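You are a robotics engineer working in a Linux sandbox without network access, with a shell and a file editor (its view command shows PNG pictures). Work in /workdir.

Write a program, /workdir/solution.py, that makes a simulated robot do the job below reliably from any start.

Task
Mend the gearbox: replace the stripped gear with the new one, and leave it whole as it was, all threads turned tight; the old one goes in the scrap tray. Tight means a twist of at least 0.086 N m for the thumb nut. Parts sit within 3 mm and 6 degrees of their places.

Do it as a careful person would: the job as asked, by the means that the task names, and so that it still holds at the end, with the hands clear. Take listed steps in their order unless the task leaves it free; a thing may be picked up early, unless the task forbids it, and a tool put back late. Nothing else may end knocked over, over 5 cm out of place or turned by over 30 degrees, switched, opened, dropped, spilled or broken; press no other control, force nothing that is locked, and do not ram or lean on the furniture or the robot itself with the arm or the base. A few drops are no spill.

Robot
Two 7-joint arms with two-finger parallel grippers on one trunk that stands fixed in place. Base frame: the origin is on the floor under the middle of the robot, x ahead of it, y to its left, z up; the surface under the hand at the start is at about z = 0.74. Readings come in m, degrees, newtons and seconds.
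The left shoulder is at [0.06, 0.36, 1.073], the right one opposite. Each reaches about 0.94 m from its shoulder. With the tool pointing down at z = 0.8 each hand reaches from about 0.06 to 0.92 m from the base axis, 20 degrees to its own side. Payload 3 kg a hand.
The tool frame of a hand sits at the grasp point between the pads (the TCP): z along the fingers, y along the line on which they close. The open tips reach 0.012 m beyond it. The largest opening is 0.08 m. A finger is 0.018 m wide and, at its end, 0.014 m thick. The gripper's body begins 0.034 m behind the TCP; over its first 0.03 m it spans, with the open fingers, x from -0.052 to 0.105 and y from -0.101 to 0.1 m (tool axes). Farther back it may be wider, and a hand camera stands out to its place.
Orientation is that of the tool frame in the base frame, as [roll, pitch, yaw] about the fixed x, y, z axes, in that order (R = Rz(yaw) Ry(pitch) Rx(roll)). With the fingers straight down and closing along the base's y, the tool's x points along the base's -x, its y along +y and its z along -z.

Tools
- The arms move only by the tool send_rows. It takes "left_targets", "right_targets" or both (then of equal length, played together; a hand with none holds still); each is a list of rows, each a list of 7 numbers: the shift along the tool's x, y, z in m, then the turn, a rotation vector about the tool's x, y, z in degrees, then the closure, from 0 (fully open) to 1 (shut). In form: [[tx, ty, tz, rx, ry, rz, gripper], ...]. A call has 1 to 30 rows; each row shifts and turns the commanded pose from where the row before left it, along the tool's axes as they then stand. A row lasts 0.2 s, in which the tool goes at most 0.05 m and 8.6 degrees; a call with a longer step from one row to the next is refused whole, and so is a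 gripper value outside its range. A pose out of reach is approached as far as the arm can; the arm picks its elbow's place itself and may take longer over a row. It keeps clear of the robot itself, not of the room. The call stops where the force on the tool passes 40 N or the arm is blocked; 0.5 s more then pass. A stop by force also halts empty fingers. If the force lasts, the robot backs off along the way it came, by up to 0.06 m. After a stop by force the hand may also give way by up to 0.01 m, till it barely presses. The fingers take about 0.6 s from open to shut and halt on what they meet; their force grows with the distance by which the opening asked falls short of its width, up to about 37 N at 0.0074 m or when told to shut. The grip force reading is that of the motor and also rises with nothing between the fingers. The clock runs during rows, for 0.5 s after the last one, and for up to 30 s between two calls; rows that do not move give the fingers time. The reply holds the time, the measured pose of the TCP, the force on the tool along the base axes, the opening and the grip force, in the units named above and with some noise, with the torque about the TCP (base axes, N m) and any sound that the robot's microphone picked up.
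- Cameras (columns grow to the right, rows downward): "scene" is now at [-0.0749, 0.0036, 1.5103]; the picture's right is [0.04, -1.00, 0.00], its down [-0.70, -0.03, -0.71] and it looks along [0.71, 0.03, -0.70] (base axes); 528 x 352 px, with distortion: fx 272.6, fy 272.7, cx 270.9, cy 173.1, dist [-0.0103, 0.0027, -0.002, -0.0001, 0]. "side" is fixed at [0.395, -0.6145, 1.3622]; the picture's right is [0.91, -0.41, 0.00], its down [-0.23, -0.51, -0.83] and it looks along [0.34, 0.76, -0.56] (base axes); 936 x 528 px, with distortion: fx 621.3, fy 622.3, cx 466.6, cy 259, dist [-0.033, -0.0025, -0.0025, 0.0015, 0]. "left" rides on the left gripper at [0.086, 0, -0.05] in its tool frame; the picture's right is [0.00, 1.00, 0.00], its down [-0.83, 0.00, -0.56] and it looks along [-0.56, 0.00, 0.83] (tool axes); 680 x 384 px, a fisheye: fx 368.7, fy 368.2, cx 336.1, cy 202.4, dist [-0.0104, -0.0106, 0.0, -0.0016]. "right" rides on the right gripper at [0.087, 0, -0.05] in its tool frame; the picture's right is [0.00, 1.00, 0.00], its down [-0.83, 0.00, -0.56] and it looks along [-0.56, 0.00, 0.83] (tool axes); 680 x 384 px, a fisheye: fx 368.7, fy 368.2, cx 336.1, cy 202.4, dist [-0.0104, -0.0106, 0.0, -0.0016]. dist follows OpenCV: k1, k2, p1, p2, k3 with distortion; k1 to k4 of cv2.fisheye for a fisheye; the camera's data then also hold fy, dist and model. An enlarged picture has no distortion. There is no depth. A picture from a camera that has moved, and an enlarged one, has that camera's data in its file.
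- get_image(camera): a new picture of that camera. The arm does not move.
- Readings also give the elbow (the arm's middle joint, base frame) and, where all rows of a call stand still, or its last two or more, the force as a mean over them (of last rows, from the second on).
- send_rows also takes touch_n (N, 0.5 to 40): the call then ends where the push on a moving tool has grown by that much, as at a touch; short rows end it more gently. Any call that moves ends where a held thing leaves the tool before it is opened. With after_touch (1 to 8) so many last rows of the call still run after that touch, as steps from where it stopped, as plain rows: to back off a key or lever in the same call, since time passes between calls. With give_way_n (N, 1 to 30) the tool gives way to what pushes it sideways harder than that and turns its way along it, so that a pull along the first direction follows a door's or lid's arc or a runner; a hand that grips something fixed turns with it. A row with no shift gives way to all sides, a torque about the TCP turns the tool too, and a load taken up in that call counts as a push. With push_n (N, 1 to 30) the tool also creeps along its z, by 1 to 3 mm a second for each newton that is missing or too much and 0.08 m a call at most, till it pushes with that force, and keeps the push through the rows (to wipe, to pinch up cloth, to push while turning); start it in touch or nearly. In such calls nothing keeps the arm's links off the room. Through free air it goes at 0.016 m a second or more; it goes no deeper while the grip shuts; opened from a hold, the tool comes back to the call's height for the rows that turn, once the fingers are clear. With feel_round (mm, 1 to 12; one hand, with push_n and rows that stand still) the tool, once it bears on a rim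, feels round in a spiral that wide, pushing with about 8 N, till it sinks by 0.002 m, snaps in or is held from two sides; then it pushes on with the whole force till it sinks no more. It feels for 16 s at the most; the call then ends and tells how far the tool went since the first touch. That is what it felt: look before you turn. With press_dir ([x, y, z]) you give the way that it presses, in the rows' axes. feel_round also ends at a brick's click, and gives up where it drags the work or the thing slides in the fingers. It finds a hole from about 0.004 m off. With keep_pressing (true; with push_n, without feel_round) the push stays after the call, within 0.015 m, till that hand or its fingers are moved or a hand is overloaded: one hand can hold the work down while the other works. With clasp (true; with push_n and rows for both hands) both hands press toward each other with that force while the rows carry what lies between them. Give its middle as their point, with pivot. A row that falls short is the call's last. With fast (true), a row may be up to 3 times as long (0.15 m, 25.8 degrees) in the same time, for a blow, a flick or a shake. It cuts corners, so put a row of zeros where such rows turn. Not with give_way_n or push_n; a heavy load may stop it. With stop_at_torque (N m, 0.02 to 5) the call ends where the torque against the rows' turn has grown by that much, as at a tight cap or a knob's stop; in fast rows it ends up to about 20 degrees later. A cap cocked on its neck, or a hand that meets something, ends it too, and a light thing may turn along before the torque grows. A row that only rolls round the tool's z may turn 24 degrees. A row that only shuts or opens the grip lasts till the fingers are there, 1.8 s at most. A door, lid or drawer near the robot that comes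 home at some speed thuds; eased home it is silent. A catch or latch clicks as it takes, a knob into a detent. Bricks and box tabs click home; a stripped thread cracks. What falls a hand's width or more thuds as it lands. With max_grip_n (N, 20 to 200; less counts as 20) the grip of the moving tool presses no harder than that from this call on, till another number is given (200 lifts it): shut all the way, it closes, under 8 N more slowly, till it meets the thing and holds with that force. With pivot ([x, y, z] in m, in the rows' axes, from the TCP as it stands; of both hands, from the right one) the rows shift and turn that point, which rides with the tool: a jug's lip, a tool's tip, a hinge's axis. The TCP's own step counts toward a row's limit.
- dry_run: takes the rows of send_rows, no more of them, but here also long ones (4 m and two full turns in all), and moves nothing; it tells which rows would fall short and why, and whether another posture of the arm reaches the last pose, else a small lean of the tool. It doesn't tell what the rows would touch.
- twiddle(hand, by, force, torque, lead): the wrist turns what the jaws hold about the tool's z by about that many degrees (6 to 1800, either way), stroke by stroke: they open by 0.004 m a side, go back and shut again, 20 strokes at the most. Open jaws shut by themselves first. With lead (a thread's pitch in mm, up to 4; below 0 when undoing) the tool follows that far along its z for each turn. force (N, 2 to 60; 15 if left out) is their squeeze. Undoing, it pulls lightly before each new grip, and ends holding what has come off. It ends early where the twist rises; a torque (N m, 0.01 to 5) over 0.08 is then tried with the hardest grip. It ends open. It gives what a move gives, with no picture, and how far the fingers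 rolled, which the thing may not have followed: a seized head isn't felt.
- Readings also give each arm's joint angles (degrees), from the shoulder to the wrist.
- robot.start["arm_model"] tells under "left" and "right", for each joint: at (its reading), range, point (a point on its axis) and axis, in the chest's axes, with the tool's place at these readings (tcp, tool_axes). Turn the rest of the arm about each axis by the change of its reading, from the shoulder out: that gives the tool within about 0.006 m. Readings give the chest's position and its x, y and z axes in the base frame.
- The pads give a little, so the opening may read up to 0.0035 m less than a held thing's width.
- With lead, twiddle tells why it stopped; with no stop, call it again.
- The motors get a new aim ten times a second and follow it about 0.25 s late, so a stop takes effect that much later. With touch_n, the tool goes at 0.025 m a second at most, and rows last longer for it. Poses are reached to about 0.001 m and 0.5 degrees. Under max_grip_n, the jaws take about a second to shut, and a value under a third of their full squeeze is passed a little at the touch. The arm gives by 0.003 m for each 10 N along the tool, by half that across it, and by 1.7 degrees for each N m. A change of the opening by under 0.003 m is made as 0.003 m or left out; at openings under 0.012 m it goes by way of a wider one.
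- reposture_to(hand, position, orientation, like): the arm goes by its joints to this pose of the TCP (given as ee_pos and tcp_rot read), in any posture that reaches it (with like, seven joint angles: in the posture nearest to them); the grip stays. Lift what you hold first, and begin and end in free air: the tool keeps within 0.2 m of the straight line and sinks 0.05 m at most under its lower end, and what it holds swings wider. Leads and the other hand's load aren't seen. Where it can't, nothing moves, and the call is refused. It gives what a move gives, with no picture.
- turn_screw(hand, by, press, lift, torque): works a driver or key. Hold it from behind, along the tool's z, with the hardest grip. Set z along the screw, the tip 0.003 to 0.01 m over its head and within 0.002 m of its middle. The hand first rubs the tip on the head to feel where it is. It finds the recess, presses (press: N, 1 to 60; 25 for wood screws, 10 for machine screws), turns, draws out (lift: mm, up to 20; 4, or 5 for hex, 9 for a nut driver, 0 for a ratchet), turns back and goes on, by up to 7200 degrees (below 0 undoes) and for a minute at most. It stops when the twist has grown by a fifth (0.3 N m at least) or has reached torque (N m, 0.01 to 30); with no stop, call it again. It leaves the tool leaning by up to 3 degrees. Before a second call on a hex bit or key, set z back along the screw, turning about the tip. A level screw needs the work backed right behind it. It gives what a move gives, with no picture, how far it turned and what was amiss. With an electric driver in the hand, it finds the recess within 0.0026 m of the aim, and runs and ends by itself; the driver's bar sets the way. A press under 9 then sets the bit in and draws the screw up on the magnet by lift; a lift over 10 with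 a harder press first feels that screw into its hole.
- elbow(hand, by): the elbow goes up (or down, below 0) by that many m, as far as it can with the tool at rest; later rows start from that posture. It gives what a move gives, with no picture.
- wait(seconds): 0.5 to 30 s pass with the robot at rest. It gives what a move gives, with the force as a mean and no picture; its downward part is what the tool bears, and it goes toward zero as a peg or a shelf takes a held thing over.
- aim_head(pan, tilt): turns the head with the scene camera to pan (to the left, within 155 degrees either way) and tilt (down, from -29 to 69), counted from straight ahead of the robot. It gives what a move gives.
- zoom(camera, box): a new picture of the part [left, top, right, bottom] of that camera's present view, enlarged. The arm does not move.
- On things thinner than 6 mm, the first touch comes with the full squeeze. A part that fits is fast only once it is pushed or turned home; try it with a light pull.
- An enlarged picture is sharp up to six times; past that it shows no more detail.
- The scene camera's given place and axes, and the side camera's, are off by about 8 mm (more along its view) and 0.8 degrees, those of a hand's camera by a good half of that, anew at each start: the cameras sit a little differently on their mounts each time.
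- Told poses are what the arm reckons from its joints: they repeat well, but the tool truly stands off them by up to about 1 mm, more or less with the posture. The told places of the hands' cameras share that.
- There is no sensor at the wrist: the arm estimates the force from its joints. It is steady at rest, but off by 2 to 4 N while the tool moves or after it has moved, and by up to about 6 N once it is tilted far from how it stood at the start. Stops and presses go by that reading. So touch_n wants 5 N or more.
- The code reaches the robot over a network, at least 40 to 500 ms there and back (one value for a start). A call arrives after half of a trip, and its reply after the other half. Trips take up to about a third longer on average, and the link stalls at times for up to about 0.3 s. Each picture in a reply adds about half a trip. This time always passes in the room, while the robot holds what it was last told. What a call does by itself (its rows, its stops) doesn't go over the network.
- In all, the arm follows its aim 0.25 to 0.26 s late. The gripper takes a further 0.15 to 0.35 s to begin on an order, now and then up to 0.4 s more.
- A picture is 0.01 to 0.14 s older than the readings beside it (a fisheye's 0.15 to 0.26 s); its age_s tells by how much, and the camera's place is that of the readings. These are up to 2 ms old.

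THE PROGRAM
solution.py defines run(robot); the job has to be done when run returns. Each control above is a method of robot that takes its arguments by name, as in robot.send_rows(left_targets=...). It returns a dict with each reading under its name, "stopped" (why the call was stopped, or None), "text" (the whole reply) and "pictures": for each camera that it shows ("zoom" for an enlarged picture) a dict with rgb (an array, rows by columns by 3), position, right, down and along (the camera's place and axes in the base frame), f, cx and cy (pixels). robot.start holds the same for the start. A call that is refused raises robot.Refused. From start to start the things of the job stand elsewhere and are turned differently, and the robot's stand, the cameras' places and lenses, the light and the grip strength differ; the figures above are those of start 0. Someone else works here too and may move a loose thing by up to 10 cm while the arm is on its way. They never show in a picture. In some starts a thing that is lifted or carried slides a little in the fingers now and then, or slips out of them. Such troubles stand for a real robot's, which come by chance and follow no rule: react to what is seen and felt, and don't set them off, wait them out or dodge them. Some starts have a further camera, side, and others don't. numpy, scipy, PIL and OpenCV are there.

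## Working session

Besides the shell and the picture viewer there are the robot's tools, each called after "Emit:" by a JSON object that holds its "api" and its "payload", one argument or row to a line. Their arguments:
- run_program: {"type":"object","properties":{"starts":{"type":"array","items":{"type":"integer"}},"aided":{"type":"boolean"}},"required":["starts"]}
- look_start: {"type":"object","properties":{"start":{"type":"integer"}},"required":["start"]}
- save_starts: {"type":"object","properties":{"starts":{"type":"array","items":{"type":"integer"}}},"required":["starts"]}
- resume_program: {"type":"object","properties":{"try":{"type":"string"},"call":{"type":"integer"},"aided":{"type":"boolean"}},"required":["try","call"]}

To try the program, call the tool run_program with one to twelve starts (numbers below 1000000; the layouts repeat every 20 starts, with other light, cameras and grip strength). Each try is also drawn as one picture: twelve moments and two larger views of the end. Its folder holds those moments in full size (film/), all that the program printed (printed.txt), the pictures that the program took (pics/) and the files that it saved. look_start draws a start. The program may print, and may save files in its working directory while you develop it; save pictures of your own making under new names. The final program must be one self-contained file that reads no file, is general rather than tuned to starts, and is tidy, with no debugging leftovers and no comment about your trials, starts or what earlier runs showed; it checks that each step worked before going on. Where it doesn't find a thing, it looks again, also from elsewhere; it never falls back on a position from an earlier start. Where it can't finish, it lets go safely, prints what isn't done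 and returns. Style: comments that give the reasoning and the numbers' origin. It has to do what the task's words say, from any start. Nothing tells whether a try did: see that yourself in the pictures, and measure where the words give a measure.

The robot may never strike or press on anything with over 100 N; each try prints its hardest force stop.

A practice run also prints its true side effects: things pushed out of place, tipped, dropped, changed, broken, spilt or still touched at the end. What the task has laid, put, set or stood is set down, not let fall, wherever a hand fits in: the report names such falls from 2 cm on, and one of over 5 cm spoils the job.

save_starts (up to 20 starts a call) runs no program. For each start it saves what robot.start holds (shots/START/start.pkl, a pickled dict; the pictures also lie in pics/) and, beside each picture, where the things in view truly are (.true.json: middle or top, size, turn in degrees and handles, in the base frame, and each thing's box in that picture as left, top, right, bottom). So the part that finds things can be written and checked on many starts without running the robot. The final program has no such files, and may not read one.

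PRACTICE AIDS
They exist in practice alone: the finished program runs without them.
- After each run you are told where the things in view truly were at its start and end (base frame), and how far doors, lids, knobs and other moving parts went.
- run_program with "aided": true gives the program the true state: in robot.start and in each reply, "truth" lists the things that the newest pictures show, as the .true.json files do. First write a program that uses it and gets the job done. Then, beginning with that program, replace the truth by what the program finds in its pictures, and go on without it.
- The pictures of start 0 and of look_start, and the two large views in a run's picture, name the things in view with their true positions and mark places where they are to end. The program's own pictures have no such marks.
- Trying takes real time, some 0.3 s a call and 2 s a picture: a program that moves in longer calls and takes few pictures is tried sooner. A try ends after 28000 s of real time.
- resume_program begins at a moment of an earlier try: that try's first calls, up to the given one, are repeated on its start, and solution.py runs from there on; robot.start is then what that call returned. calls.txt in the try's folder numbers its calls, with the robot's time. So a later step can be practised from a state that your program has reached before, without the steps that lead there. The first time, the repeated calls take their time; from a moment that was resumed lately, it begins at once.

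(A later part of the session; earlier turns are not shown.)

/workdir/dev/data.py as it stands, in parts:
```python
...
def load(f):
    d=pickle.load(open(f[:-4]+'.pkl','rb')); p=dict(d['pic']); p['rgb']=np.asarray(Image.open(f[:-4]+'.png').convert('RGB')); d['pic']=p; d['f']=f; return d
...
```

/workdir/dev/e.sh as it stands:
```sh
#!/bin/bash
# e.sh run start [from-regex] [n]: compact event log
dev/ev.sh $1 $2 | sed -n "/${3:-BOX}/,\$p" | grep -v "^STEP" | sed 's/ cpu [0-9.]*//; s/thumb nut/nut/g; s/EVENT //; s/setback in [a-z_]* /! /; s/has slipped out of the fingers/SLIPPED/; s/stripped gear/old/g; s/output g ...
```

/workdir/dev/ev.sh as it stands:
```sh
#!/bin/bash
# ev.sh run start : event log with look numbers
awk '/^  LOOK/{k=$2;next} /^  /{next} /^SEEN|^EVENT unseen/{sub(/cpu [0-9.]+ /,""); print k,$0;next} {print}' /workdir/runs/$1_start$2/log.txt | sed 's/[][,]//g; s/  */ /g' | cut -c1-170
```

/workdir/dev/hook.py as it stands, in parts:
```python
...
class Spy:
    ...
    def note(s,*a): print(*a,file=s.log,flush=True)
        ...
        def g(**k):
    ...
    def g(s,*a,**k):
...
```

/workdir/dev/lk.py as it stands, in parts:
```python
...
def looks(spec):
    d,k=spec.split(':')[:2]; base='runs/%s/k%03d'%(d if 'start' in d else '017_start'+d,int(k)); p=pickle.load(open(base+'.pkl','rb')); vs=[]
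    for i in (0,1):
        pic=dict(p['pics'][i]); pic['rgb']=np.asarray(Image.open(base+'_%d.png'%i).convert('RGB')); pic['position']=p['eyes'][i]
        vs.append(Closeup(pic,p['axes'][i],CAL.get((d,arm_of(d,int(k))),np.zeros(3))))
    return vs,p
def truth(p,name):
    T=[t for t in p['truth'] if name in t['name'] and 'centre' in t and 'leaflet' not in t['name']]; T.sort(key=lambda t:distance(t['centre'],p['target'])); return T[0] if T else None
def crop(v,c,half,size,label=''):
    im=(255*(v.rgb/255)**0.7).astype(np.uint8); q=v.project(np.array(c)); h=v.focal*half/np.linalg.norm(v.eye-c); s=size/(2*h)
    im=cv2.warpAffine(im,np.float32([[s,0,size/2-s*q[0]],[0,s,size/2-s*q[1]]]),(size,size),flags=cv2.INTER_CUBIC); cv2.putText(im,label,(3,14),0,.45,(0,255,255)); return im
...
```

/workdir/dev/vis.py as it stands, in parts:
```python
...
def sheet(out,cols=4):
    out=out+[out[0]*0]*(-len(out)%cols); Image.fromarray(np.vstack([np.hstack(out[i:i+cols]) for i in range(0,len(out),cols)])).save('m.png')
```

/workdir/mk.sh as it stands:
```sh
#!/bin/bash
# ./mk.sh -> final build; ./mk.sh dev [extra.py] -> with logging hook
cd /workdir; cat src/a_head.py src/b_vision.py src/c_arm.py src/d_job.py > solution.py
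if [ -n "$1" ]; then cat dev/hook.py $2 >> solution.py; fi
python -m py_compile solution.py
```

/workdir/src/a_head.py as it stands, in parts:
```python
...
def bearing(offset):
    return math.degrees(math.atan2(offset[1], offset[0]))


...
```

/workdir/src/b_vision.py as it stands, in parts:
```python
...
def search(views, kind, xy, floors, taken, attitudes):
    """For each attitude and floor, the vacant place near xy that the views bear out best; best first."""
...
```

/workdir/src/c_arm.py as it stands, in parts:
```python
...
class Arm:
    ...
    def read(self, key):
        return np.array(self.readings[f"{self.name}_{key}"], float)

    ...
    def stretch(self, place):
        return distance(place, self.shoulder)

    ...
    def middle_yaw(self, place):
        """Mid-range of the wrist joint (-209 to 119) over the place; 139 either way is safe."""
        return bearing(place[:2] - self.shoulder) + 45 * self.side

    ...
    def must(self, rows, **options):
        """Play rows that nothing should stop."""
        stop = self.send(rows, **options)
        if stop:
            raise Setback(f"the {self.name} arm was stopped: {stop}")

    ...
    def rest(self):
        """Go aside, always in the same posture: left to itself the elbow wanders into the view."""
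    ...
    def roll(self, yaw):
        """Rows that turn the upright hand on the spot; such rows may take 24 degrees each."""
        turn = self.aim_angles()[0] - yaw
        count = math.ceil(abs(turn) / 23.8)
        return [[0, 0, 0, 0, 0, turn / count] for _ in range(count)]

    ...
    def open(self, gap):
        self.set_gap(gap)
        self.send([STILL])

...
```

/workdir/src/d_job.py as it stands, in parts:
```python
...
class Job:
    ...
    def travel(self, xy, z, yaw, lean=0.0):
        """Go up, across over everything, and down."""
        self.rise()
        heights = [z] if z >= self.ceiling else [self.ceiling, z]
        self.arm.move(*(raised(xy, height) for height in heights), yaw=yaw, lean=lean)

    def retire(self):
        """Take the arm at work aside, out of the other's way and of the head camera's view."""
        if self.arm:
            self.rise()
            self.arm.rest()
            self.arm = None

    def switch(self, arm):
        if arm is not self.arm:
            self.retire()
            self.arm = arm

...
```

```bash
cd /workdir; dev/e.sh 024 75 "cover.*t1[0-9][0-9]\|cover.*t90" 22; echo; dev/e.sh 024 77 "slip spacer" 8; grep -n "GRIP spacer" runs/024_start77/log.txt | tail -n 1 | cut -d: -f1 | xargs -I{} awk 'NR>={} && NR<{}+16' runs/024_start77/log.txt | cut -c1-190
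```

```text
k014 cover left 451 116 756 h23 t180 s0.91 T 0.451 0.114 0.757 y-157 t180
GRIP cover yaw 23 lean -28 at 452 116 766 play 0.024 release 62 room 11.7
DOWN 0.4493 -0.1765 0.967 (62 np.float64(0.045))
k016 cover left 509 -222 755 h-35 t180 s0.90 T 0.508 -0.223 0.757 y-36 t180
GRIP cover yaw -35 lean -28 at 510 -222 764 play 0.024 release 62 room 11.7
DOWN 0.4485 -0.1764 0.9671 (62 np.float64(0.045))
k018 cover left 492 -236 757 h-234 t180 s0.89 T 0.492 -0.238 0.757 y125 t180
GRIP cover yaw -54 lean -28 at 492 -237 766 play 0.024 release 62 room 11.7
DOWN 0.458 -0.1802 0.9418 (62 np.float64(0.045))
k019 cover left 459 -180 801 h-233 t90 s0.94 T 0.459 -0.182 0.802 y-58 t90
GRIP cover yaw -53 lean -28 at 454 -173 850 play 0.024 release 62 room 11.7
DOWN 0.4339 -0.1561 0.9628 (62 np.float64(0.0))
k020 spacer left 642 34.7 837 h0 t0 s0.91 T 0.642 0.033 0.837 y-90 t0
k021 spacer left 642 34.3 837 h0 t0 s0.92 T 0.642 0.033 0.837 y-90 t0
k022 out left 642 34.4 823 h0 t0 s0.77 T 0.642 0.033 0.823 y-90 t0
k023 old right 642 63.2 819 h0 t0 s0.71 T 0.642 0.063 0.819 y-90 t0
k024 old right 671 -133 758 h0 t0 s0.71 T 0.671 -0.134 0.758 y-90 t0
k025 new left 609 264 754 h0 t0 s0.74 T 0.609 0.263 0.754 y108 t0
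GRIP new yaw -70 lean 0 at 609 264 769 release 0 room 55.5
FELT new 0.0
k026 out left 493 131 748 h0 t0 s0.82 T 0.494 0.131 0.748 y-90 t0
GRIP out yaw -88 lean 0 at 494 132 762 release 0 room 17.7

STRESS slip spacer in d 0.048
! the spacer SLIPPED
k029 unseen spacer left at 644 24 0.826 T 0.585 0.018 0.745 y-87 t0
k030 unseen spacer left at 644 84 0.826 
k032 spacer left 586 17.3 745 h0 t0 s0.94 T 0.585 0.018 0.745 y-87 t0
GRIP spacer yaw -180 lean 42 at 586 17 758 release 42 room 7.2
DOWN 0.4665 -0.0832 0.9108 (42 np.float64(0.0))
k033 spacer left 466 -82.7 745 h0 t0 s0.94 T 0.465 -0.082 0.745 y-137 t0
GRIP spacer yaw 19 lean 42 at [ 616. -555.  757.] play 0.021 slant 0 release -25 room 217.3 cpu 0.8
  #389 send r 13  t 837.8 [0.6161, -0.5565, 0.9106] [-179.9, -42.0, -161.1] F [2.0, 0.6, 0.7] op 0.0344 J [-6, 40, -8, 84, -16, 93, -28]  
  #390 send r 26 {'touch_n': 12} t 843.6 [0.6162, -0.557, 0.8063] [-179.9, -42.0, -161.0] F [0.5, -0.1, 0.6] op 0.0344 J [-7, 50, -7, 83, -16, 84, -26]  
  #391 send r 13 {'touch_n': 6} t 846.8 [0.616, -0.5572, 0.7563] [-179.9, -42.0, -161.0] F [1.6, 2.2, 1.5] op 0.0344 J [-8, 56, -7, 80, -16, 81, -25]  
  #392 send r 1 {'max_grip_n': 30} t 849.1 [0.6153, -0.5549, 0.7565] [179.9, -42.2, -160.9] F [-2.1, 6.6, 2.7] op 0.0118 J [-8, 56, -7, 80, -16, 81, -25]  
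  #393 send r 7  t 850.1 [0.6153, -0.5549, 0.7565] [179.9, -42.1, -160.9] F [7.0, -1.4, -3.2] op 0.0118 J [-8, 56, -7, 81, -16, 81, -25] STOP stopped in row 2 (right hand): the force on the 
EVENT setback in put_on the right arm was stopped: stopped in row 2 (right hand): the force on the tool passed its limit at 45 N (the readings are from after the stop); the commanded pose is
  #395 send r 7  t 853.6 [0.6149, -0.5549, 0.7576] [179.9, -41.8, -160.6] F [6.1, -1.0, -5.0] op 0.0118 J [-7, 55, -7, 81, -16, 80, -25] STOP stopped in row 2 (right hand): the force on the 
EVENT setback in free_hand the right arm was stopped: stopped in row 2 (right hand): the force on the tool passed its limit at 56 N (the readings are from after the stop); the commanded pose
  #397 send r 7  t 857.1 [0.6148, -0.5549, 0.7576] [179.9, -41.7, -160.5] F [6.3, -0.9, -3.8] op 0.0118 J [-7, 55, -7, 82, -16, 80, -25] STOP stopped in row 2 (right hand): the force on the 
EVENT setback in free_hand the right arm was stopped: stopped in row 2 (right hand): the force on the tool passed its limit at 44 N (the readings are from after the stop); the commanded pose
  #399 send r 7  t 860.6 [0.6147, -0.5549, 0.758] [179.9, -41.6, -160.3] F [10.3, -2.0, -8.1] op 0.0118 J [-7, 55, -7, 82, -16, 80, -25] STOP stopped in row 2 (right hand): the force on the 
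EVENT setback in free_hand the right arm was stopped: stopped in row 2 (right hand): the force on the tool passed its limit at 51 N (the readings are from after the stop); the commanded pose
  #401 send r 7  t 864.1 [0.6147, -0.5549, 0.7581] [179.9, -41.5, -160.2] F [6.8, -1.1, -4.9] op 0.0118 J [-7, 55, -7, 82, -16, 80, -25] STOP stopped in row 2 (right hand): the force on the 
EVENT setback in free_hand the right arm was stopped: stopped in row 2 (right hand): the force on the tool passed its limit at 44 N (the readings are from after the stop); the commanded pose
  #403 send r 7  t 867.6 [0.6147, -0.5549, 0.7581] [179.9, -41.4, -160.0] F [7.5, -1.1, -3.7] op 0.0118 J [-7, 55, -7, 82, -16, 80, -25] STOP stopped in row 2 (right hand): the force on the 
```

```bash
cd /workdir && dev/e.sh 024 77 "k033" 22; echo; dev/e.sh 024 75 "k029" 34 | grep -v "^GRIP\|^DOWN"
```

```text
k033 spacer left 466 -82.7 745 h0 t0 s0.94 T 0.465 -0.082 0.745 y-137 t0
GRIP spacer yaw -107 lean 0 at 467 -83 755 release 0 room 52.0
FELT spacer -2.7
k034 unseen spacer left at 642 34 0.833 
k035 unseen spacer left at 644 84 0.826 
k039 spacer right 612 -560 749 h-167 t89 s0.67 
GRIP spacer yaw 13 lean 0 at 609 -562 756 release 53 room 248
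! the fingers missed the spacer
k040 spacer right 612 -556 747 h19 t89 s0.74 
GRIP spacer yaw 19 lean 42 at 616 -555 757 release -25 room 217
! the right arm was stopped: stopped in row 2 (right hand): the force on the tool passed its limit at 45 N (the readings
! the right arm was stopped: stopped in row 2 (right hand): the force on the tool passed its limit at 56 N (the readings
! the right arm was stopped: stopped in row 2 (right hand): the force on the tool passed its limit at 44 N (the readings
! the right arm was stopped: stopped in row 2 (right hand): the force on the tool passed its limit at 51 N (the readings
! the right arm was stopped: stopped in row 2 (right hand): the force on the tool passed its limit at 44 N (the readings
! the right arm was stopped: stopped in row 2 (right hand): the force on the tool passed its limit at 51 N (the readings
! the right arm was stopped: stopped in row 2 (right hand): the force on the tool passed its limit at 52 N (the readings
! the right arm was stopped: stopped in row 2 (right hand): the force on the tool passed its limit at 41 N (the readings
! the right arm was stopped: stopped in row 2 (right hand): the force on the tool passed its limit at 44 N (the readings

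k029 spacer left 491 35.7 745 h0 t0 s0.96 T 0.491 0.034 0.745 y-90 t0
FELT spacer -0.1
k030 cover left 453 -181 757 h-232 t180 s0.93 T 0.453 -0.183 0.757 y128 t180
k031 cover left 449 -183 802 h-52 t90 s0.89 T 0.449 -0.185 0.802 y127 t90
k032 cover left 454 -180 757 h-56 t180 s0.91 T 0.454 -0.182 0.757 y-56 t180
k033 cover left 459 -180 802 h-53 t90 s0.90 T 0.459 -0.182 0.802 y126 t90
k034 cover left 453 -180 757 h-54 t180 s0.90 T 0.453 -0.182 0.757 y-54 t180
k035 cover left 462 -178 800 h-53 t90 s0.94 T 0.462 -0.18 0.802 y128 t90
k036 cover left 455 -183 757 h-55 t180 s0.90 T 0.455 -0.185 0.757 y-55 t180
k038 cover left 494 -239 757 h-234 t180 s0.88 T 0.494 -0.24 0.757 y126 t180
k040 cover left 493 -243 754 h-240 t180 s0.88 T 0.492 -0.245 0.757 y-60 t180
k042 cover left 491 -234 757 h-54 t180 s0.90 T 0.492 -0.235 0.757 y126 t180
k044 cover left 476 -247 756 h-70 t180 s0.91 T 0.477 -0.248 0.757 y-70 t180
```

```bash
cd /workdir && python dev/lk.py 0.05 330 4 024_start77:34 024_start77:40 024_start75:31:cover 024_start75:19:cover;  grep -n "FELT spacer -2.7" runs/024_start77/log.txt | cut -d: -f1 | xargs -I{} awk 'NR>={}-13 && NR<{}' runs/024_start77/log.txt | cut -c1-150; grep "^FELT" runs/024_start77/log.txt; python dev/lk.py 0.09 330 4 024_start77:34 024_start77:40 024_start75:31:cover 024_start75:19:cover; python - <<'EOF'
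exec(open('/workdir/dev/lk.py').read().split("if __name__")[0])
out=[]
for spec,h in(('024_start77:34',.05),('024_start77:40',.05),('024_start75:31:cover',.1),('024_start75:19:cover',.1)):
    vs,p=looks(spec); t=truth(p,spec.split(':')[2]) if spec.count(':')>1 else None
    out+=[crop(v,t['centre'] if t else p['target'],h,330,spec) for v in vs]
sheet(out,4)
EOF
```

```text
  #324 send l 13 {'touch_n': 6} t 736.0 [0.4664, -0.0824, 0.7542] [180.0, 0.0, 72.4] F [1.5, -0.2, 1.8] op 0.0334 J [38, 40, 9, 113, -12, 28, -52]  
  #325 send l 1 {'max_grip_n': 30} t 737.8 [0.4672, -0.0826, 0.7546] [180.0, 0.0, 72.4] F [1.1, -0.4, 0.4] op 0.013 J [38, 40, 9, 113, -12, 28, -52]  
  #326 send l 7  t 739.7 [0.4665, -0.0827, 0.911] [-179.9, -0.1, 72.4] F [0.6, -0.4, -1.7] op 0.013 J [35, 21, 13, 116, -7, 44, -56]  
  #327 send l 11  t 742.5 [0.6441, 0.0328, 0.8698] [179.9, -0.2, 89.9] F [1.0, -0.9, 0.1] op 0.013 J [26, 35, 4, 99, -3, 46, -59]  
  #328 send l 7 {'touch_n': 6} t 744.1 [0.6444, 0.0329, 0.8562] [-180.0, -0.2, 89.9] F [0.1, -1.8, 1.5] op 0.013 J [26, 36, 4, 99, -4, 45, -59] STOP s
  #329 send l 4 {'touch_n': 6} t 745.2 [0.6445, 0.0329, 0.8562] [-180.0, -0.2, 89.9] F [0.4, -1.9, 1.4] op 0.013 J [26, 36, 4, 99, -4, 45, -59] STOP s
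  #330 send l 3 {'push_n': 8, 'feel_round': 4} t 749.9 [0.6425, 0.0341, 0.8462] [179.8, 0.0, 89.9] F [-0.4, -0.7, 1.6] op 0.013 J [26, 37, 4, 100, -4,
  #331 send l 1  t 751.0 [0.6424, 0.0341, 0.8462] [179.8, 0.0, 89.9] F [-0.2, -0.8, 0.7] op 0.025 J [26, 37, 4, 100, -4, 43, -58]  
  #332 send l 1  t 751.8 [0.6422, 0.0345, 0.8661] [179.8, 0.0, 89.9] F [0.1, 0.4, -0.8] op 0.025 J [25, 35, 4, 100, -4, 45, -59]  
  #333 send l 1  t 753.0 [0.6424, 0.0342, 0.8668] [179.8, 0.0, 89.9] F [-0.3, 0.7, -0.7] op 0.0113 J [25, 35, 4, 100, -4, 45, -59]  
  #334 send l 7 {'touch_n': 6} t 754.8 [0.6424, 0.0341, 0.8522] [179.8, 0.0, 89.9] F [0.7, 0.5, 1.7] op 0.0126 J [25, 36, 4, 100, -4, 44, -58] STOP st
  #335 send l 3 {'touch_n': 6} t 755.9 [0.6425, 0.0339, 0.8521] [179.8, 0.0, 89.9] F [0.5, 0.3, 1.0] op 0.0126 J [25, 36, 4, 100, -4, 44, -58] STOP st
  #336 send l 2  t 756.9 [0.6418, 0.034, 0.9107] [179.8, 0.0, 89.9] F [0.6, -1.0, -1.0] op 0.0126 J [25, 31, 5, 100, -4, 50, -59]  
FELT cover 0.8
FELT new gear 0.1
FELT output gear 0.2
FELT spacer -2.7
```

View /workdir/m.png

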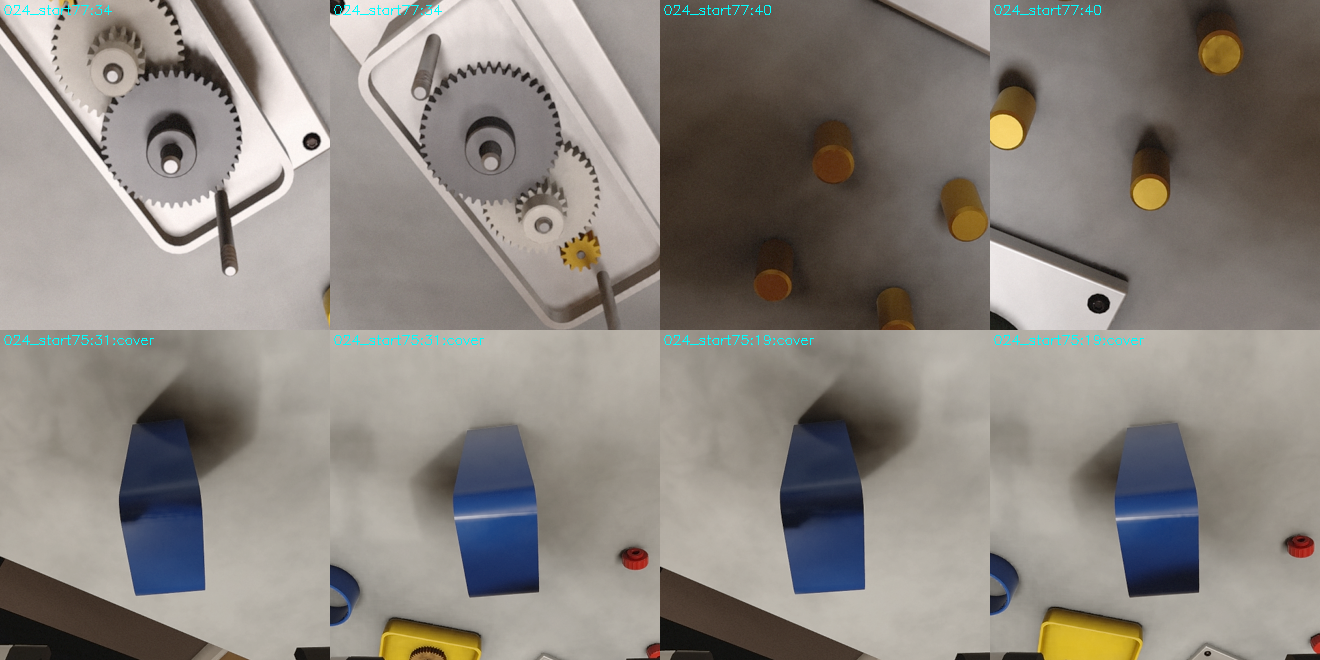

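```bash
cd /workdir && python - <<'EOF'
import glob,re,collections
import numpy as np
R=[]
for f in sorted(glob.glob('runs/0[12][0-9]_start*/log.txt')):
    if int(f[5:8])<19: continue
    L=open(f).read().split('\n')
    for i,l in enumerate(L):
        if l.startswith('FELT'):
            j=i-2
            while 'touch_n' in L[j]: j-=1
            op=lambda k:float(re.search(r' op (\S+)',L[k]).group(1)); t=lambda k:float(re.search(r' t (\S+)',L[k]).group(1))
            R.append((f.split('/')[1],l[5:],op(j-1),op(j),op(j+1),op(i-1),round(t(j)-t(j-1),1)))
print(len(R)); print(collections.Counter(round(r[3]*1000,1) for r in R).most_common()); print(collections.Counter(round(r[4]*1000,1) for r in R).most_common())
for r in R:
    if abs(r[3]-.0095)>.001 or abs(r[4]-.0095)>.001 or abs(float(r[1].split()[-1]))>1.2: print(r)
EOF
```

```text
221
[(10.1, 35), (9.0, 19), (10.0, 17), (10.2, 14), (9.9, 12), (8.8, 12), (9.7, 11), (8.7, 11), (8.6, 9), (10.3, 9), (9.4, 8), (9.2, 7), (11.2, 6), (10.4, 6), (8.9, 6), (9.5, 5), (9.8, 4), (9.1, 4), (11.0, 3), (9.6, 3), (11.9, 3), (9.3, 2), (10.6, 2), (11.6, 2), (11.7, 2), (11.8, 1), (11.4, 1), (14.0, 1), (8.4, 1), (10.9, 1), (10.8, 1), (11.5, 1), (12.2, 1), (11.3, 1)]
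[(10.1, 39), (9.0, 22), (10.0, 19), (10.2, 17), (9.9, 13), (8.7, 13), (9.7, 12), (9.2, 12), (8.8, 11), (10.3, 10), (9.4, 9), (8.6, 9), (9.5, 7), (9.8, 5), (8.9, 5), (9.1, 4), (9.6, 4), (10.4, 3), (9.3, 3), (10.6, 2), (8.4, 1), (12.6, 1)]
('019_start20', 'thumb nut 0.0', 0.0292, 0.0112, 0.0101, 0.0101, 1.7)
('019_start22', 'new gear 0.2', 0.0259, 0.0118, 0.0094, 0.0094, 1.2)
('019_start25', 'thumb nut 0.3', 0.0292, 0.0112, 0.0092, 0.0092, 1.6)
('019_start26', 'new gear 1.5', 0.0255, 0.0091, 0.0091, 0.0091, 1.1)
('019_start26', 'cover 1.3', 0.0676, 0.0091, 0.0091, 0.0091, 1.4)
('019_start26', 'thumb nut 1.2', 0.0293, 0.0114, 0.0087, 0.0087, 1.6)
('019_start26', 'thumb nut 1.5', 0.0293, 0.011, 0.0103, 0.0103, 1.6)
('019_start29', 'output gear 0.0', 0.0265, 0.011, 0.0101, 0.0101, 1.4)
('019_start29', 'thumb nut 0.1', 0.0292, 0.0106, 0.0106, 0.0106, 1.8)
('019_start31', 'thumb nut -0.1', 0.0291, 0.0106, 0.0106, 0.0106, 1.6)
('019_start33', 'thumb nut -0.1', 0.0293, 0.0112, 0.0103, 0.0103, 1.6)
('019_start35', 'thumb nut -0.2', 0.0291, 0.0112, 0.0092, 0.0092, 1.5)
('020_start45', 'new gear -10.9', 0.0253, 0.0087, 0.0087, 0.0087, 1.2)
('020_start45', 'new gear -10.8', 0.0255, 0.009, 0.009, 0.009, 1.1)
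('020_start45', 'new gear -11.2', 0.0253, 0.0101, 0.0103, 0.0101, 1.2)
('020_start45', 'new gear -10.9', 0.0253, 0.0103, 0.0101, 0.0103, 1.2)
('020_start45', 'new gear -10.9', 0.0253, 0.0103, 0.0103, 0.0103, 1.0)
('020_start45', 'new gear -11.0', 0.026, 0.0099, 0.0101, 0.0099, 1.3)
('020_start45', 'new gear -4.7', 0.026, 0.0101, 0.0101, 0.0101, 1.0)
('020_start47', 'spacer 0.0', 0.0248, 0.014, 0.0101, 0.0101, 2.2)
('020_start53', 'thumb nut -0.2', 0.029, 0.0112, 0.0092, 0.0092, 1.6)
('020_start56', 'new gear -0.3', 0.0256, 0.0116, 0.0096, 0.0096, 1.5)
('020_start56', 'cover -0.3', 0.0676, 0.0116, 0.01, 0.01, 2.5)
('020_start57', 'output gear -0.1', 0.0262, 0.0084, 0.0084, 0.0084, 2.1)
('023_start47', 'cover 0.0', 0.0677, 0.0119, 0.0097, 0.0097, 2.4)
('024_start60', 'spacer -0.7', 0.025, 0.0109, 0.01, 0.01, 1.3)
('024_start60', 'cover -0.8', 0.0676, 0.0117, 0.0093, 0.0093, 2.4)
('024_start62', 'spacer 0.1', 0.0251, 0.011, 0.0092, 0.0092, 1.2)
('024_start62', 'cover 0.2', 0.0675, 0.0117, 0.0092, 0.0092, 2.4)
('024_start63', 'new gear 0.0', 0.0257, 0.0119, 0.0095, 0.0097, 1.4)
('024_start70', 'output gear 0.1', 0.0265, 0.0108, 0.01, 0.01, 1.2)
('024_start72', 'new gear 0.1', 0.0255, 0.0115, 0.009, 0.009, 1.2)
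('024_start77', 'output gear 0.2', 0.0262, 0.0122, 0.0103, 0.0103, 1.6)
('024_start77', 'spacer -2.7', 0.025, 0.0113, 0.0126, 0.0126, 1.2)
('024_start79', 'thumb nut -0.1', 0.0292, 0.0119, 0.0097, 0.0097, 1.7)
('024_start79', 'thumb nut 0.1', 0.0292, 0.0112, 0.0101, 0.0101, 1.7)
```

```bash
cd /workdir && for k in k014 k018; do grep -n "LOOK $k" runs/024_start75/log.txt | cut -d: -f1 | xargs -I{} awk 'NR>={}+5 && NR<{}+19' runs/024_start75/log.txt | grep -v "^SEEN\|^GRIP\|zoom" | sed "s/{'touch_n'/T/; s/{'max_grip_n'/G/; s/STOP.*/STOP/; s/,//g" | cut -c1-170; echo; done; grep -h -B1 "passed its limit" runs/024_start6[34]/log.txt | sed "s/,//g" | cut -c1-200
```

```text
  #134 send l 24 T: 12} t 358.7 [0.4514 0.1167 0.8159] [180.0 28.0 -157.1] F [0.8 -0.4 -1.1] op 0.0791 J [-87 -28 123 149 -40 3 104]  
  #135 send l 13 T: 6} t 362.0 [0.4515 0.1162 0.7651] [180.0 28.0 -157.1] F [-0.9 -0.2 -1.6] op 0.0791 J [-91 -40 131 148 -24 -6 96]  
  #136 send l 1 G: 30} t 364.1 [0.4515 0.116 0.7654] [180.0 28.0 -157.0] F [-0.8 -0.5 -1.4] op 0.0556 J [-91 -40 131 148 -24 -6 96]  
  #137 send l 10  t 366.7 [0.4512 0.1165 0.9995] [179.9 27.9 -157.1] F [-0.2 -1.3 -3.3] op 0.0556 J [-14 -22 52 151 -14 30 72]  
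  #138 send l 30  t 373.6 [0.4468 -0.1488 0.9993] [-179.9 -53.7 -30.8] F [1.6 -1.2 -1.2] op 0.0556 J [22 14 30 122 -110 22 -62]  
  #139 send l 10  t 376.6 [0.4477 -0.1746 0.8388] [179.7 -61.2 -53.9] F [0.6 -2.3 -1.7] op 0.0556 J [-24 98 74 119 -164 45 -106]  
  #140 send l 14 T: 6} t 377.5 [0.4474 -0.175 0.8391] [179.7 -61.1 -54.1] F [1.0 -2.4 -1.6] op 0.0556 J [-24 98 74 119 -164 45 -106]  left hand out of reach approached as
  #141 send l 1  t 378.6 [0.4474 -0.175 0.8392] [179.7 -61.1 -54.1] F [0.9 -2.4 -0.7] op 0.0717 J [-24 98 74 119 -164 45 -106]  
  #142 send l 4  t 380.0 [0.4493 -0.1765 0.967] [179.7 -61.0 -54.0] F [1.3 -2.5 -0.9] op 0.0717 J [-24 77 82 123 -145 43 -102]  
DOWN [ 0.4493 -0.1765  0.967 ] (62 np.float64(0.045))
STEP take_off cover t 380.0 call 142
  #143 send l 13  t 383.4 [0.4524 -0.1821 0.9342] [-179.9 -0.2 30.9] F [0.2 -1.0 0.7] op 0.0717 J [-2 83 93 93 -83 93 -58]  
  #144 send l 1  t 384.2 [0.4521 -0.1826 0.9342] [-180.0 -0.3 30.7] F [0.3 -1.0 0.6] op 0.0717 J [-2 83 93 93 -83 93 -58]  

  #174 send l 24 T: 12} t 448.2 [0.4937 -0.2374 0.816] [-179.9 28.2 125.6] F [2.7 -2.0 1.1] op 0.0798 J [-1 81 70 94 -103 48 47]  
  #175 send l 13 T: 6} t 451.5 [0.4934 -0.2375 0.7657] [-179.9 28.2 125.7] F [2.2 -1.4 1.0] op 0.0798 J [3 82 64 90 -105 42 49]  
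  #176 send l 1 G: 30} t 453.4 [0.4936 -0.2375 0.7662] [-179.9 28.2 125.7] F [1.9 -1.2 1.1] op 0.0556 J [3 82 64 90 -105 42 49]  
  #177 send l 10  t 456.1 [0.4923 -0.2366 1.0004] [-179.9 28.1 125.7] F [1.8 -1.6 -1.6] op 0.0556 J [-5 66 82 97 -85 57 41]  
  #178 send l 30  t 462.8 [0.4477 -0.1758 0.8835] [179.9 -62.5 -53.8] F [1.7 -2.8 0.9] op 0.0556 J [-18 73 71 120 -160 39 -84]  
  #179 send l 2  t 463.9 [0.4478 -0.1756 0.8513] [-179.9 -62.4 -54.2] F [1.3 -2.7 -3.6] op 0.0556 J [-19 83 71 119 -164 41 -90]  left hand out of reach approached as far 
  #180 send l 18 T: 6} t 468.2 [0.4543 -0.1751 0.8139] [-179.7 -59.7 -53.7] F [1.9 -3.3 -0.4] op 0.0556 J [-17 85 68 115 -164 40 -90]  
  #181 send l 1  t 469.4 [0.4542 -0.1752 0.8137] [-179.7 -59.8 -53.8] F [1.9 -3.6 0.2] op 0.0717 J [-17 85 68 115 -164 40 -90]  
  #182 send l 4  t 470.9 [0.458 -0.1802 0.9418] [-179.8 -59.6 -53.6] F [2.3 -2.8 -0.6] op 0.0717 J [-20 69 76 120 -145 38 -93]  
DOWN [ 0.458  -0.1802  0.9418] (62 np.float64(0.045))
STEP take_off cover t 470.9 call 182
  #183 send l 13  t 474.2 [0.4593 -0.1826 0.9335] [179.8 -0.1 31.6] F [1.1 -1.9 1.1] op 0.0717 J [-2 74 85 92 -74 84 -60]  
  #184 send l 1  t 475.1 [0.4591 -0.1825 0.9342] [179.8 -0.2 31.4] F [0.7 -2.0 1.0] op 0.0717 J [-2 73 85 92 -74 84 -60]  

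  #116 send l 17  t 346.1 [0.537 0.263 0.7888] [179.7 4.0 168.4] F [-2.4 1.5 -1.6] op 0.0124 J [-27 28 32 138 -46 19 33]  
  #117 send l 14 {'touch_n': 6} t 349.1 [0.5364 0.2628 0.7528] [-179.9 4.0 168.4] F [-1.2 1.2 1.0] op 0.0124 J [-23 34 26 135 -53 17 39] STOP stopped in row 11 (left hand): the force on the tool passe
--
  #418 send l 2 {'touch_n': 12} t 834.9 [0.5499 0.0606 0.8097] [-179.9 -41.7 -0.9] F [1.2 1.2 0.1] op 0.0 J [9 30 22 126 -117 30 -45] STOP stopped in row 2 (left hand): the force on the tool changed b
  #419 send l 14 {'touch_n': 6} t 838.3 [0.5513 0.0606 0.762] [-179.9 -42.3 -0.9] F [1.9 -0.2 -0.2] op 0.0008 J [10 37 22 123 -124 34 -40] STOP stopped in row 14 (left hand): the force on the tool pas
--
  #470 send l 14 {'touch_n': 6} t 935.6 [0.6303 0.0491 0.8092] [179.9 -9.8 0.2] F [3.2 2.1 1.5] op 0.0 J [2 41 27 108 -43 32 -121] STOP stopped in row 2 (left hand): the force on the tool changed by a
  #471 send l 16 {'push_n': 6 'press_dir': [-0.17455460989621102 -0.000207473230840152 0.9846474725092431]} t 937.5 [0.6535 0.0491 0.807] [179.6 -9.7 0.2] F [3.2 -0.8 -0.5] op 0.009 J [2 44 28 103 -42
```

```bash
cd /workdir && python - <<'EOF'
import glob,re,pickle
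s=pickle.load(open('shots/5/start.pkl','rb')); m=s['arm_model']; print([j['range'] for j in m['right']['joints']] if 'joints' in m['right'] else m['right'])
for f in sorted(glob.glob('runs/02[0-9]_start*/log.txt')):
    L=open(f).read().split('\n'); last=None
    for i,l in enumerate(L):
        if l.startswith('DOWN'):
            lean=int(re.search(r'\((-?\d+)',l).group(1))
            if abs(lean)<25: continue
            k=L[i-3]; g=re.search(r'send (\w).* t \S+ \[(.*?)\] \[(.*?)\].*J \[(.*?)\](.*)',k); short=any('out of reach' in q for q in L[i-7:i])
            key=(lean,short,g.group(1),g.group(2)[:4])
            if key!=last: print(f[5:16],lean,g.group(1),g.group(2).replace(',',''),'J',g.group(4).replace(',',''),'SHORT' if short else '', 'touch' if 'STOP' in k else 'NOTOUCH')
            last=key
EOF
```

```text
{'at': [18.72, -6.44, 5.55, 120.3, 0.69, 66.14, 23.95], 'range': [[-164.0, 164.0], [-99.0, 99.0], [-164.0, 164.0], [6.0, 174.0], [-164.0, 164.0], [-33.0, 179.0], [-209.0, 119.0]], 'point': [[0.06, -0.36, 0.0], [0.06, -0.36, 0.0], [0.0264, -0.3714, 0.314], [0.1011, -0.3376, 0.3232], [0.4521, -0.1806, 0.2432], [0.4521, -0.1806, 0.2432], [0.5325, -0.1448, 0.1362]], 'axis': [[0.0, 0.0, 1.0], [-0.321, 0.9471, 0.0], [-0.1063, -0.036, 0.9937], [-0.4105, 0.9118, -0.0109], [0.8356, 0.3714, -0.4049], [-0.4061, 0.9138, 0.0002], [-0.0004, 0.0, -1.0]], 'slides': [False, False, False, False, False, False, False], 'tcp': [0.5325, -0.1448, 0.0362], 'tool_axes': [[-1.0, -0.0002, 0.0004], [-0.0002, 1.0, 0.0], [-0.0004, 0.0, -1.0]]}
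020_start45 29 l 0.351 -0.2398 0.7664 J 62 46 -5 111 -45 -8 -139  touch
020_start45 -25 l 0.543 0.2727 0.7678 J 32 35 -28 145 -36 -27 37  NOTOUCH
020_start47 53 r 0.3257 0.1859 0.7547 J -3 74 58 120 -164 38 -77  touch
020_start47 -28 r 0.3266 0.188 0.8028 J 65 36 -11 122 -59 -10 55  touch
020_start47 65 r 0.3279 0.1896 0.8493 J -17 83 71 129 -164 45 -92 SHORT NOTOUCH
020_start47 65 r 0.3302 0.1906 0.8515 J -16 81 71 129 -163 45 -90 SHORT NOTOUCH
020_start47 65 r 0.3296 0.1893 0.8533 J -18 85 72 129 -164 45 -94 SHORT NOTOUCH
020_start47 65 r 0.3303 0.189 0.8514 J -16 82 71 129 -164 44 -91 SHORT NOTOUCH
020_start47 65 r 0.3285 0.189 0.8505 J -17 83 71 129 -164 45 -92 SHORT NOTOUCH
020_start47 65 r 0.3301 0.1894 0.8415 J -18 87 71 128 -164 44 -96 SHORT NOTOUCH
020_start47 65 r 0.3288 0.1896 0.8504 J -16 82 71 129 -163 45 -91 SHORT NOTOUCH
020_start47 65 r 0.3307 0.1898 0.8555 J -18 84 72 129 -164 45 -93 SHORT NOTOUCH
020_start48 65 l 0.3544 -0.1087 0.8401 J -19 59 66 139 -164 47 -67 SHORT NOTOUCH
020_start49 59 l 0.5098 -0.119 0.7777 J -22 85 64 113 -164 39 -89 SHORT NOTOUCH
020_start52 56 r 0.4102 0.1178 0.7785 J -23 82 64 126 -164 43 -89 SHORT NOTOUCH
020_start52 59 r 0.408 0.1219 0.7938 J -24 83 65 128 -164 44 -90 SHORT NOTOUCH
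020_start54 65 l 0.3551 -0.0658 0.8758 J 140 -81 -107 148 -164 49 -94 SHORT NOTOUCH
020_start56 59 l 0.3475 -0.1892 0.786 J -13 85 65 122 -163 42 -92 SHORT NOTOUCH
020_start56 -28 l 0.3459 -0.188 0.7597 J 17 53 40 112 -107 19 77  touch
020_start57 50 l 0.4542 -0.02 0.7547 J -28 68 57 131 -164 40 -75  touch
020_start58 53 r 0.5533 -0.3259 0.7892 J -88 80 63 144 -164 47 -93 SHORT NOTOUCH
020_start58 53 l 0.5374 0.1391 0.7741 J -62 83 63 138 -164 47 -93 SHORT NOTOUCH
022_start41 56 r 0.3964 -0.0034 0.8067 J -47 81 65 147 -164 49 -94 SHORT NOTOUCH
022_start41 35 r 0.3989 -0.0071 0.7565 J -40 77 63 140 -142 48 -103  touch
023_start47 62 r 0.3356 0.2319 0.8172 J -9 87 69 118 -164 42 -93 SHORT NOTOUCH
023_start47 62 r 0.313 0.1972 0.8089 J -12 82 67 126 -164 44 -90 SHORT NOTOUCH
024_start60 42 l 0.5861 0.2916 0.7582 J -31 38 32 128 -163 24 -37  touch
024_start62 65 r 0.4558 0.1061 0.8672 J -37 99 74 130 -164 46 -109 SHORT NOTOUCH
024_start62 53 r 0.3307 0.051 0.782 J -35 80 62 144 -164 47 -93 SHORT NOTOUCH
024_start64 -28 r 0.4039 0.1708 0.7953 J 55 37 0 124 -11 -10 7  NOTOUCH
024_start64 53 l 0.4112 -0.1715 0.7556 J 3 63 49 113 -164 32 -62  touch
024_start66 -28 r 0.4218 0.1442 0.7572 J 59 43 -11 121 -36 -14 35  touch
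024_start66 53 l 0.5391 0.2265 0.7778 J -74 79 62 143 -164 48 -91 SHORT NOTOUCH
024_start67 56 r 0.3272 0.2451 0.7616 J -2 88 64 111 -164 39 -91 SHORT NOTOUCH
024_start71 53 l 0.457 -0.176 0.7561 J 12 57 40 105 -164 27 -51  touch
024_start71 53 l 0.4161 -0.0948 0.7705 J -26 82 63 128 -164 44 -89 SHORT NOTOUCH
024_start71 53 l 0.4629 -0.0041 0.7749 J -41 82 63 135 -164 46 -90  touch
024_start71 62 l 0.4971 -0.0271 0.8335 J -41 81 69 133 -164 45 -90 SHORT NOTOUCH
024_start71 62 l 0.4698 -0.0047 0.8324 J -47 83 69 139 -164 47 -94 SHORT NOTOUCH
024_start71 42 l 0.4983 0.0297 0.7623 J -37 70 60 130 -148 40 -89  touch
024_start71 -28 l 0.4944 0.1173 0.755 J -26 44 43 132 -130 21 101  touch
024_start72 53 r 0.4102 0.205 0.7545 J 0 73 55 108 -160 33 -76  touch
024_start72 59 r 0.4119 0.2056 0.7943 J -17 99 70 114 -164 42 -105 SHORT NOTOUCH
024_start72 62 r 0.4753 0.1562 0.8504 J -18 74 67 118 -164 39 -80 SHORT touch
024_start72 62 r 0.4522 0.1262 0.7948 J -25 87 66 122 -164 42 -93 SHORT NOTOUCH
024_start72 62 r 0.4748 0.1556 0.8391 J -27 99 74 119 -164 45 -106 SHORT NOTOUCH
024_start72 62 r 0.4513 0.1259 0.8008 J -25 85 67 122 -164 42 -92 SHORT NOTOUCH
024_start75 50 l 0.4571 -0.043 0.7551 J -19 61 53 127 -164 37 -65  touch
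024_start75 62 l 0.4474 -0.175 0.8391 J -24 98 74 119 -164 45 -106 SHORT NOTOUCH
024_start75 62 l 0.4543 -0.1751 0.8139 J -17 85 68 115 -164 40 -90 SHORT NOTOUCH
024_start75 62 l 0.4249 -0.1445 0.7996 J -22 85 66 123 -164 43 -92 SHORT NOTOUCH
024_start75 62 l 0.4472 -0.1749 0.8387 J -24 99 74 119 -164 45 -107 SHORT NOTOUCH
024_start75 62 l 0.4267 -0.144 0.8011 J -22 85 67 123 -164 43 -92 SHORT NOTOUCH
024_start75 62 l 0.4543 -0.1753 0.8143 J -18 86 68 116 -164 41 -92 SHORT NOTOUCH
024_start75 62 l 0.4256 -0.1438 0.8004 J -23 86 67 123 -164 43 -94 SHORT NOTOUCH
024_start75 62 l 0.4576 -0.1741 0.8157 J -18 85 68 115 -164 40 -92 SHORT NOTOUCH
024_start75 62 l 0.427 -0.1441 0.8024 J -23 86 67 123 -164 42 -93 SHORT NOTOUCH
024_start75 62 l 0.4478 -0.1753 0.8379 J -24 98 74 119 -164 45 -106 SHORT NOTOUCH
024_start75 62 l 0.4563 -0.1746 0.8156 J -18 86 68 115 -164 41 -92 SHORT NOTOUCH
024_start77 -28 l 0.4247 -0.1973 0.7651 J 55 45 -3 113 -27 -8 25  touch
024_start77 42 l 0.4662 -0.084 0.7572 J 13 46 30 113 -154 18 -48  touch
024_start79 59 l 0.4154 -0.1881 0.7991 J -20 99 70 117 -164 44 -105 SHORT NOTOUCH
024_start79 56 l 0.4153 -0.1911 0.7608 J -12 87 64 112 -164 39 -91  touch
024_start79 62 l 0.4372 -0.1372 0.826 J -24 82 68 124 -164 42 -90 SHORT NOTOUCH
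024_start79 62 l 0.4095 -0.1075 0.8177 J -30 84 68 131 -164 45 -93 SHORT NOTOUCH
024_start79 62 l 0.4287 -0.1381 0.8208 J -24 84 68 125 -164 44 -92 SHORT NOTOUCH
024_start79 62 l 0.4082 -0.1089 0.8185 J -28 82 68 132 -164 46 -91 SHORT NOTOUCH
```

```bash
cd /workdir
cat > dev/ex1.py <<'EOF'

def experiment(job):
    r=job.robot; r.cap=900
    for a in job.arms: a.rest()
    a=job.arms[r.start['left_ee_pos'][0]>X0]; job.switch(a); s=a.side
    for x,y in((.36,.15),(.45,-.05),(.42,-.25)):
        xy=np.array([x,y*s]); away=bearing(xy-a.shoulder)
        for rel in(0,45,75,105,135,-60):
            try:
                job.travel(xy,.93,a.middle_yaw(xy)-90*s); a.must(a.roll(a.middle_yaw(xy)+90*s))
                yaw=away+rel*s; out=[]
                for lean,z in((-28,.86),(65,.80)):
                    job.travel(xy,z,yaw,lean); out.append('%d: miss %.0f J %s'%(lean,1000*math.dist(a.pos,[*xy,z]),a.read('joint angles').round().astype(int)))
                r.note('RES',a.name,x,y,'st %.2f rel'%a.stretch(xy),rel,*out)
            except Setback as e: r.note('RES',x,y,rel,e)
    o=r.dry_run(**{a.name+'_targets':[[0,0,0,0,0,0,0],[0,0,-.9,0,0,0,0]]}); r.note('RES',{k:v for k,v in o.items() if k!='pictures'})
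    job.retire()
EOF
python - <<'EOF'
import pickle
for n in range(20):
    try: s=pickle.load(open('/workdir/shots/%d/start.pkl'%n,'rb')); print(n,s['left_ee_pos'][0],end='; ')
    except Exception: pass
EOF
```

```text
0 0.6059; 1 0.5937; 2 0.6372; 3 0.5333; 4 0.643; 5 0.6151; 6 0.6251; 7 0.5386; 8 0.4808; 9 0.5185; 10 0.5102; 11 0.4749; 12 0.6185; 13 0.5144; 14 0.5435; 15 0.484; 16 0.4914; 17 0.534; 18 0.5374; 19 0.4783; 
```

```bash
cd /workdir && python - <<'EOF'
s=open('dev/ex1.py').read()
s=s.replace("    a=job.arms[r.start['left_ee_pos'][0]>X0]; job.switch(a); s=a.side\n    for x,y in((.36,.15),(.45,-.05),(.42,-.25)):\n","    for a,(x,y) in zip([job.arms[0]]*3+[job.arms[1]],((.36,.15),(.45,-.05),(.45,-.25),(.42,.1))):\n        job.switch(a); s=a.side\n").replace("(65,.80)","(65,.81)")
open('dev/ex1.py','w').write(s)
EOF
./mk.sh dev dev/ex1.py
```

```text
(no output)
```

Emit:
{"api": "run_program", "payload": {
  "starts": [18],
  "aided": true
}}

```text
start 18: the program ran to its end; ended at 423 s after 149 calls; force stops 0; side effects: none; picture: runs/025_start18/film.png
truly, at the start (base frame, m): new gear middle [0.702, 0.193, 0.754], turned 137.0 degrees; gearbox cover middle [0.742, 0.004, 0.829], turned -90.0 degrees; thumb nut middle [0.742, 0.057, 0.852], turned -90.0 degrees; thumb nut middle [0.742, -0.049, 0.852], turned -90.0 degrees; scrap tray top [0.629, -0.136, 0.744], turned 96.0 degrees; scrap tray middle [0.629, -0.136, 0.751], turned -84.0 degrees; inner ring middle [0.73, -0.306, 0.753], turned -90.0 degrees; spot lamp middle [0.642, 0.49, 0.765], turned -90.0 degrees; model jerry can middle [0.709, 0.494, 0.772], turned -90.0 degrees; spot lamp middle [0.642, 0.54, 0.765], turned -90.0 degrees
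truly, at the end (base frame, m): new gear middle [0.702, 0.193, 0.754], turned 137.0 degrees; gearbox cover middle [0.742, 0.004, 0.829], turned -90.0 degrees; thumb nut middle [0.742, 0.057, 0.852], turned -90.0 degrees; thumb nut middle [0.742, -0.049, 0.852], turned -90.0 degrees; scrap tray top [0.629, -0.136, 0.744], turned 96.0 degrees
```

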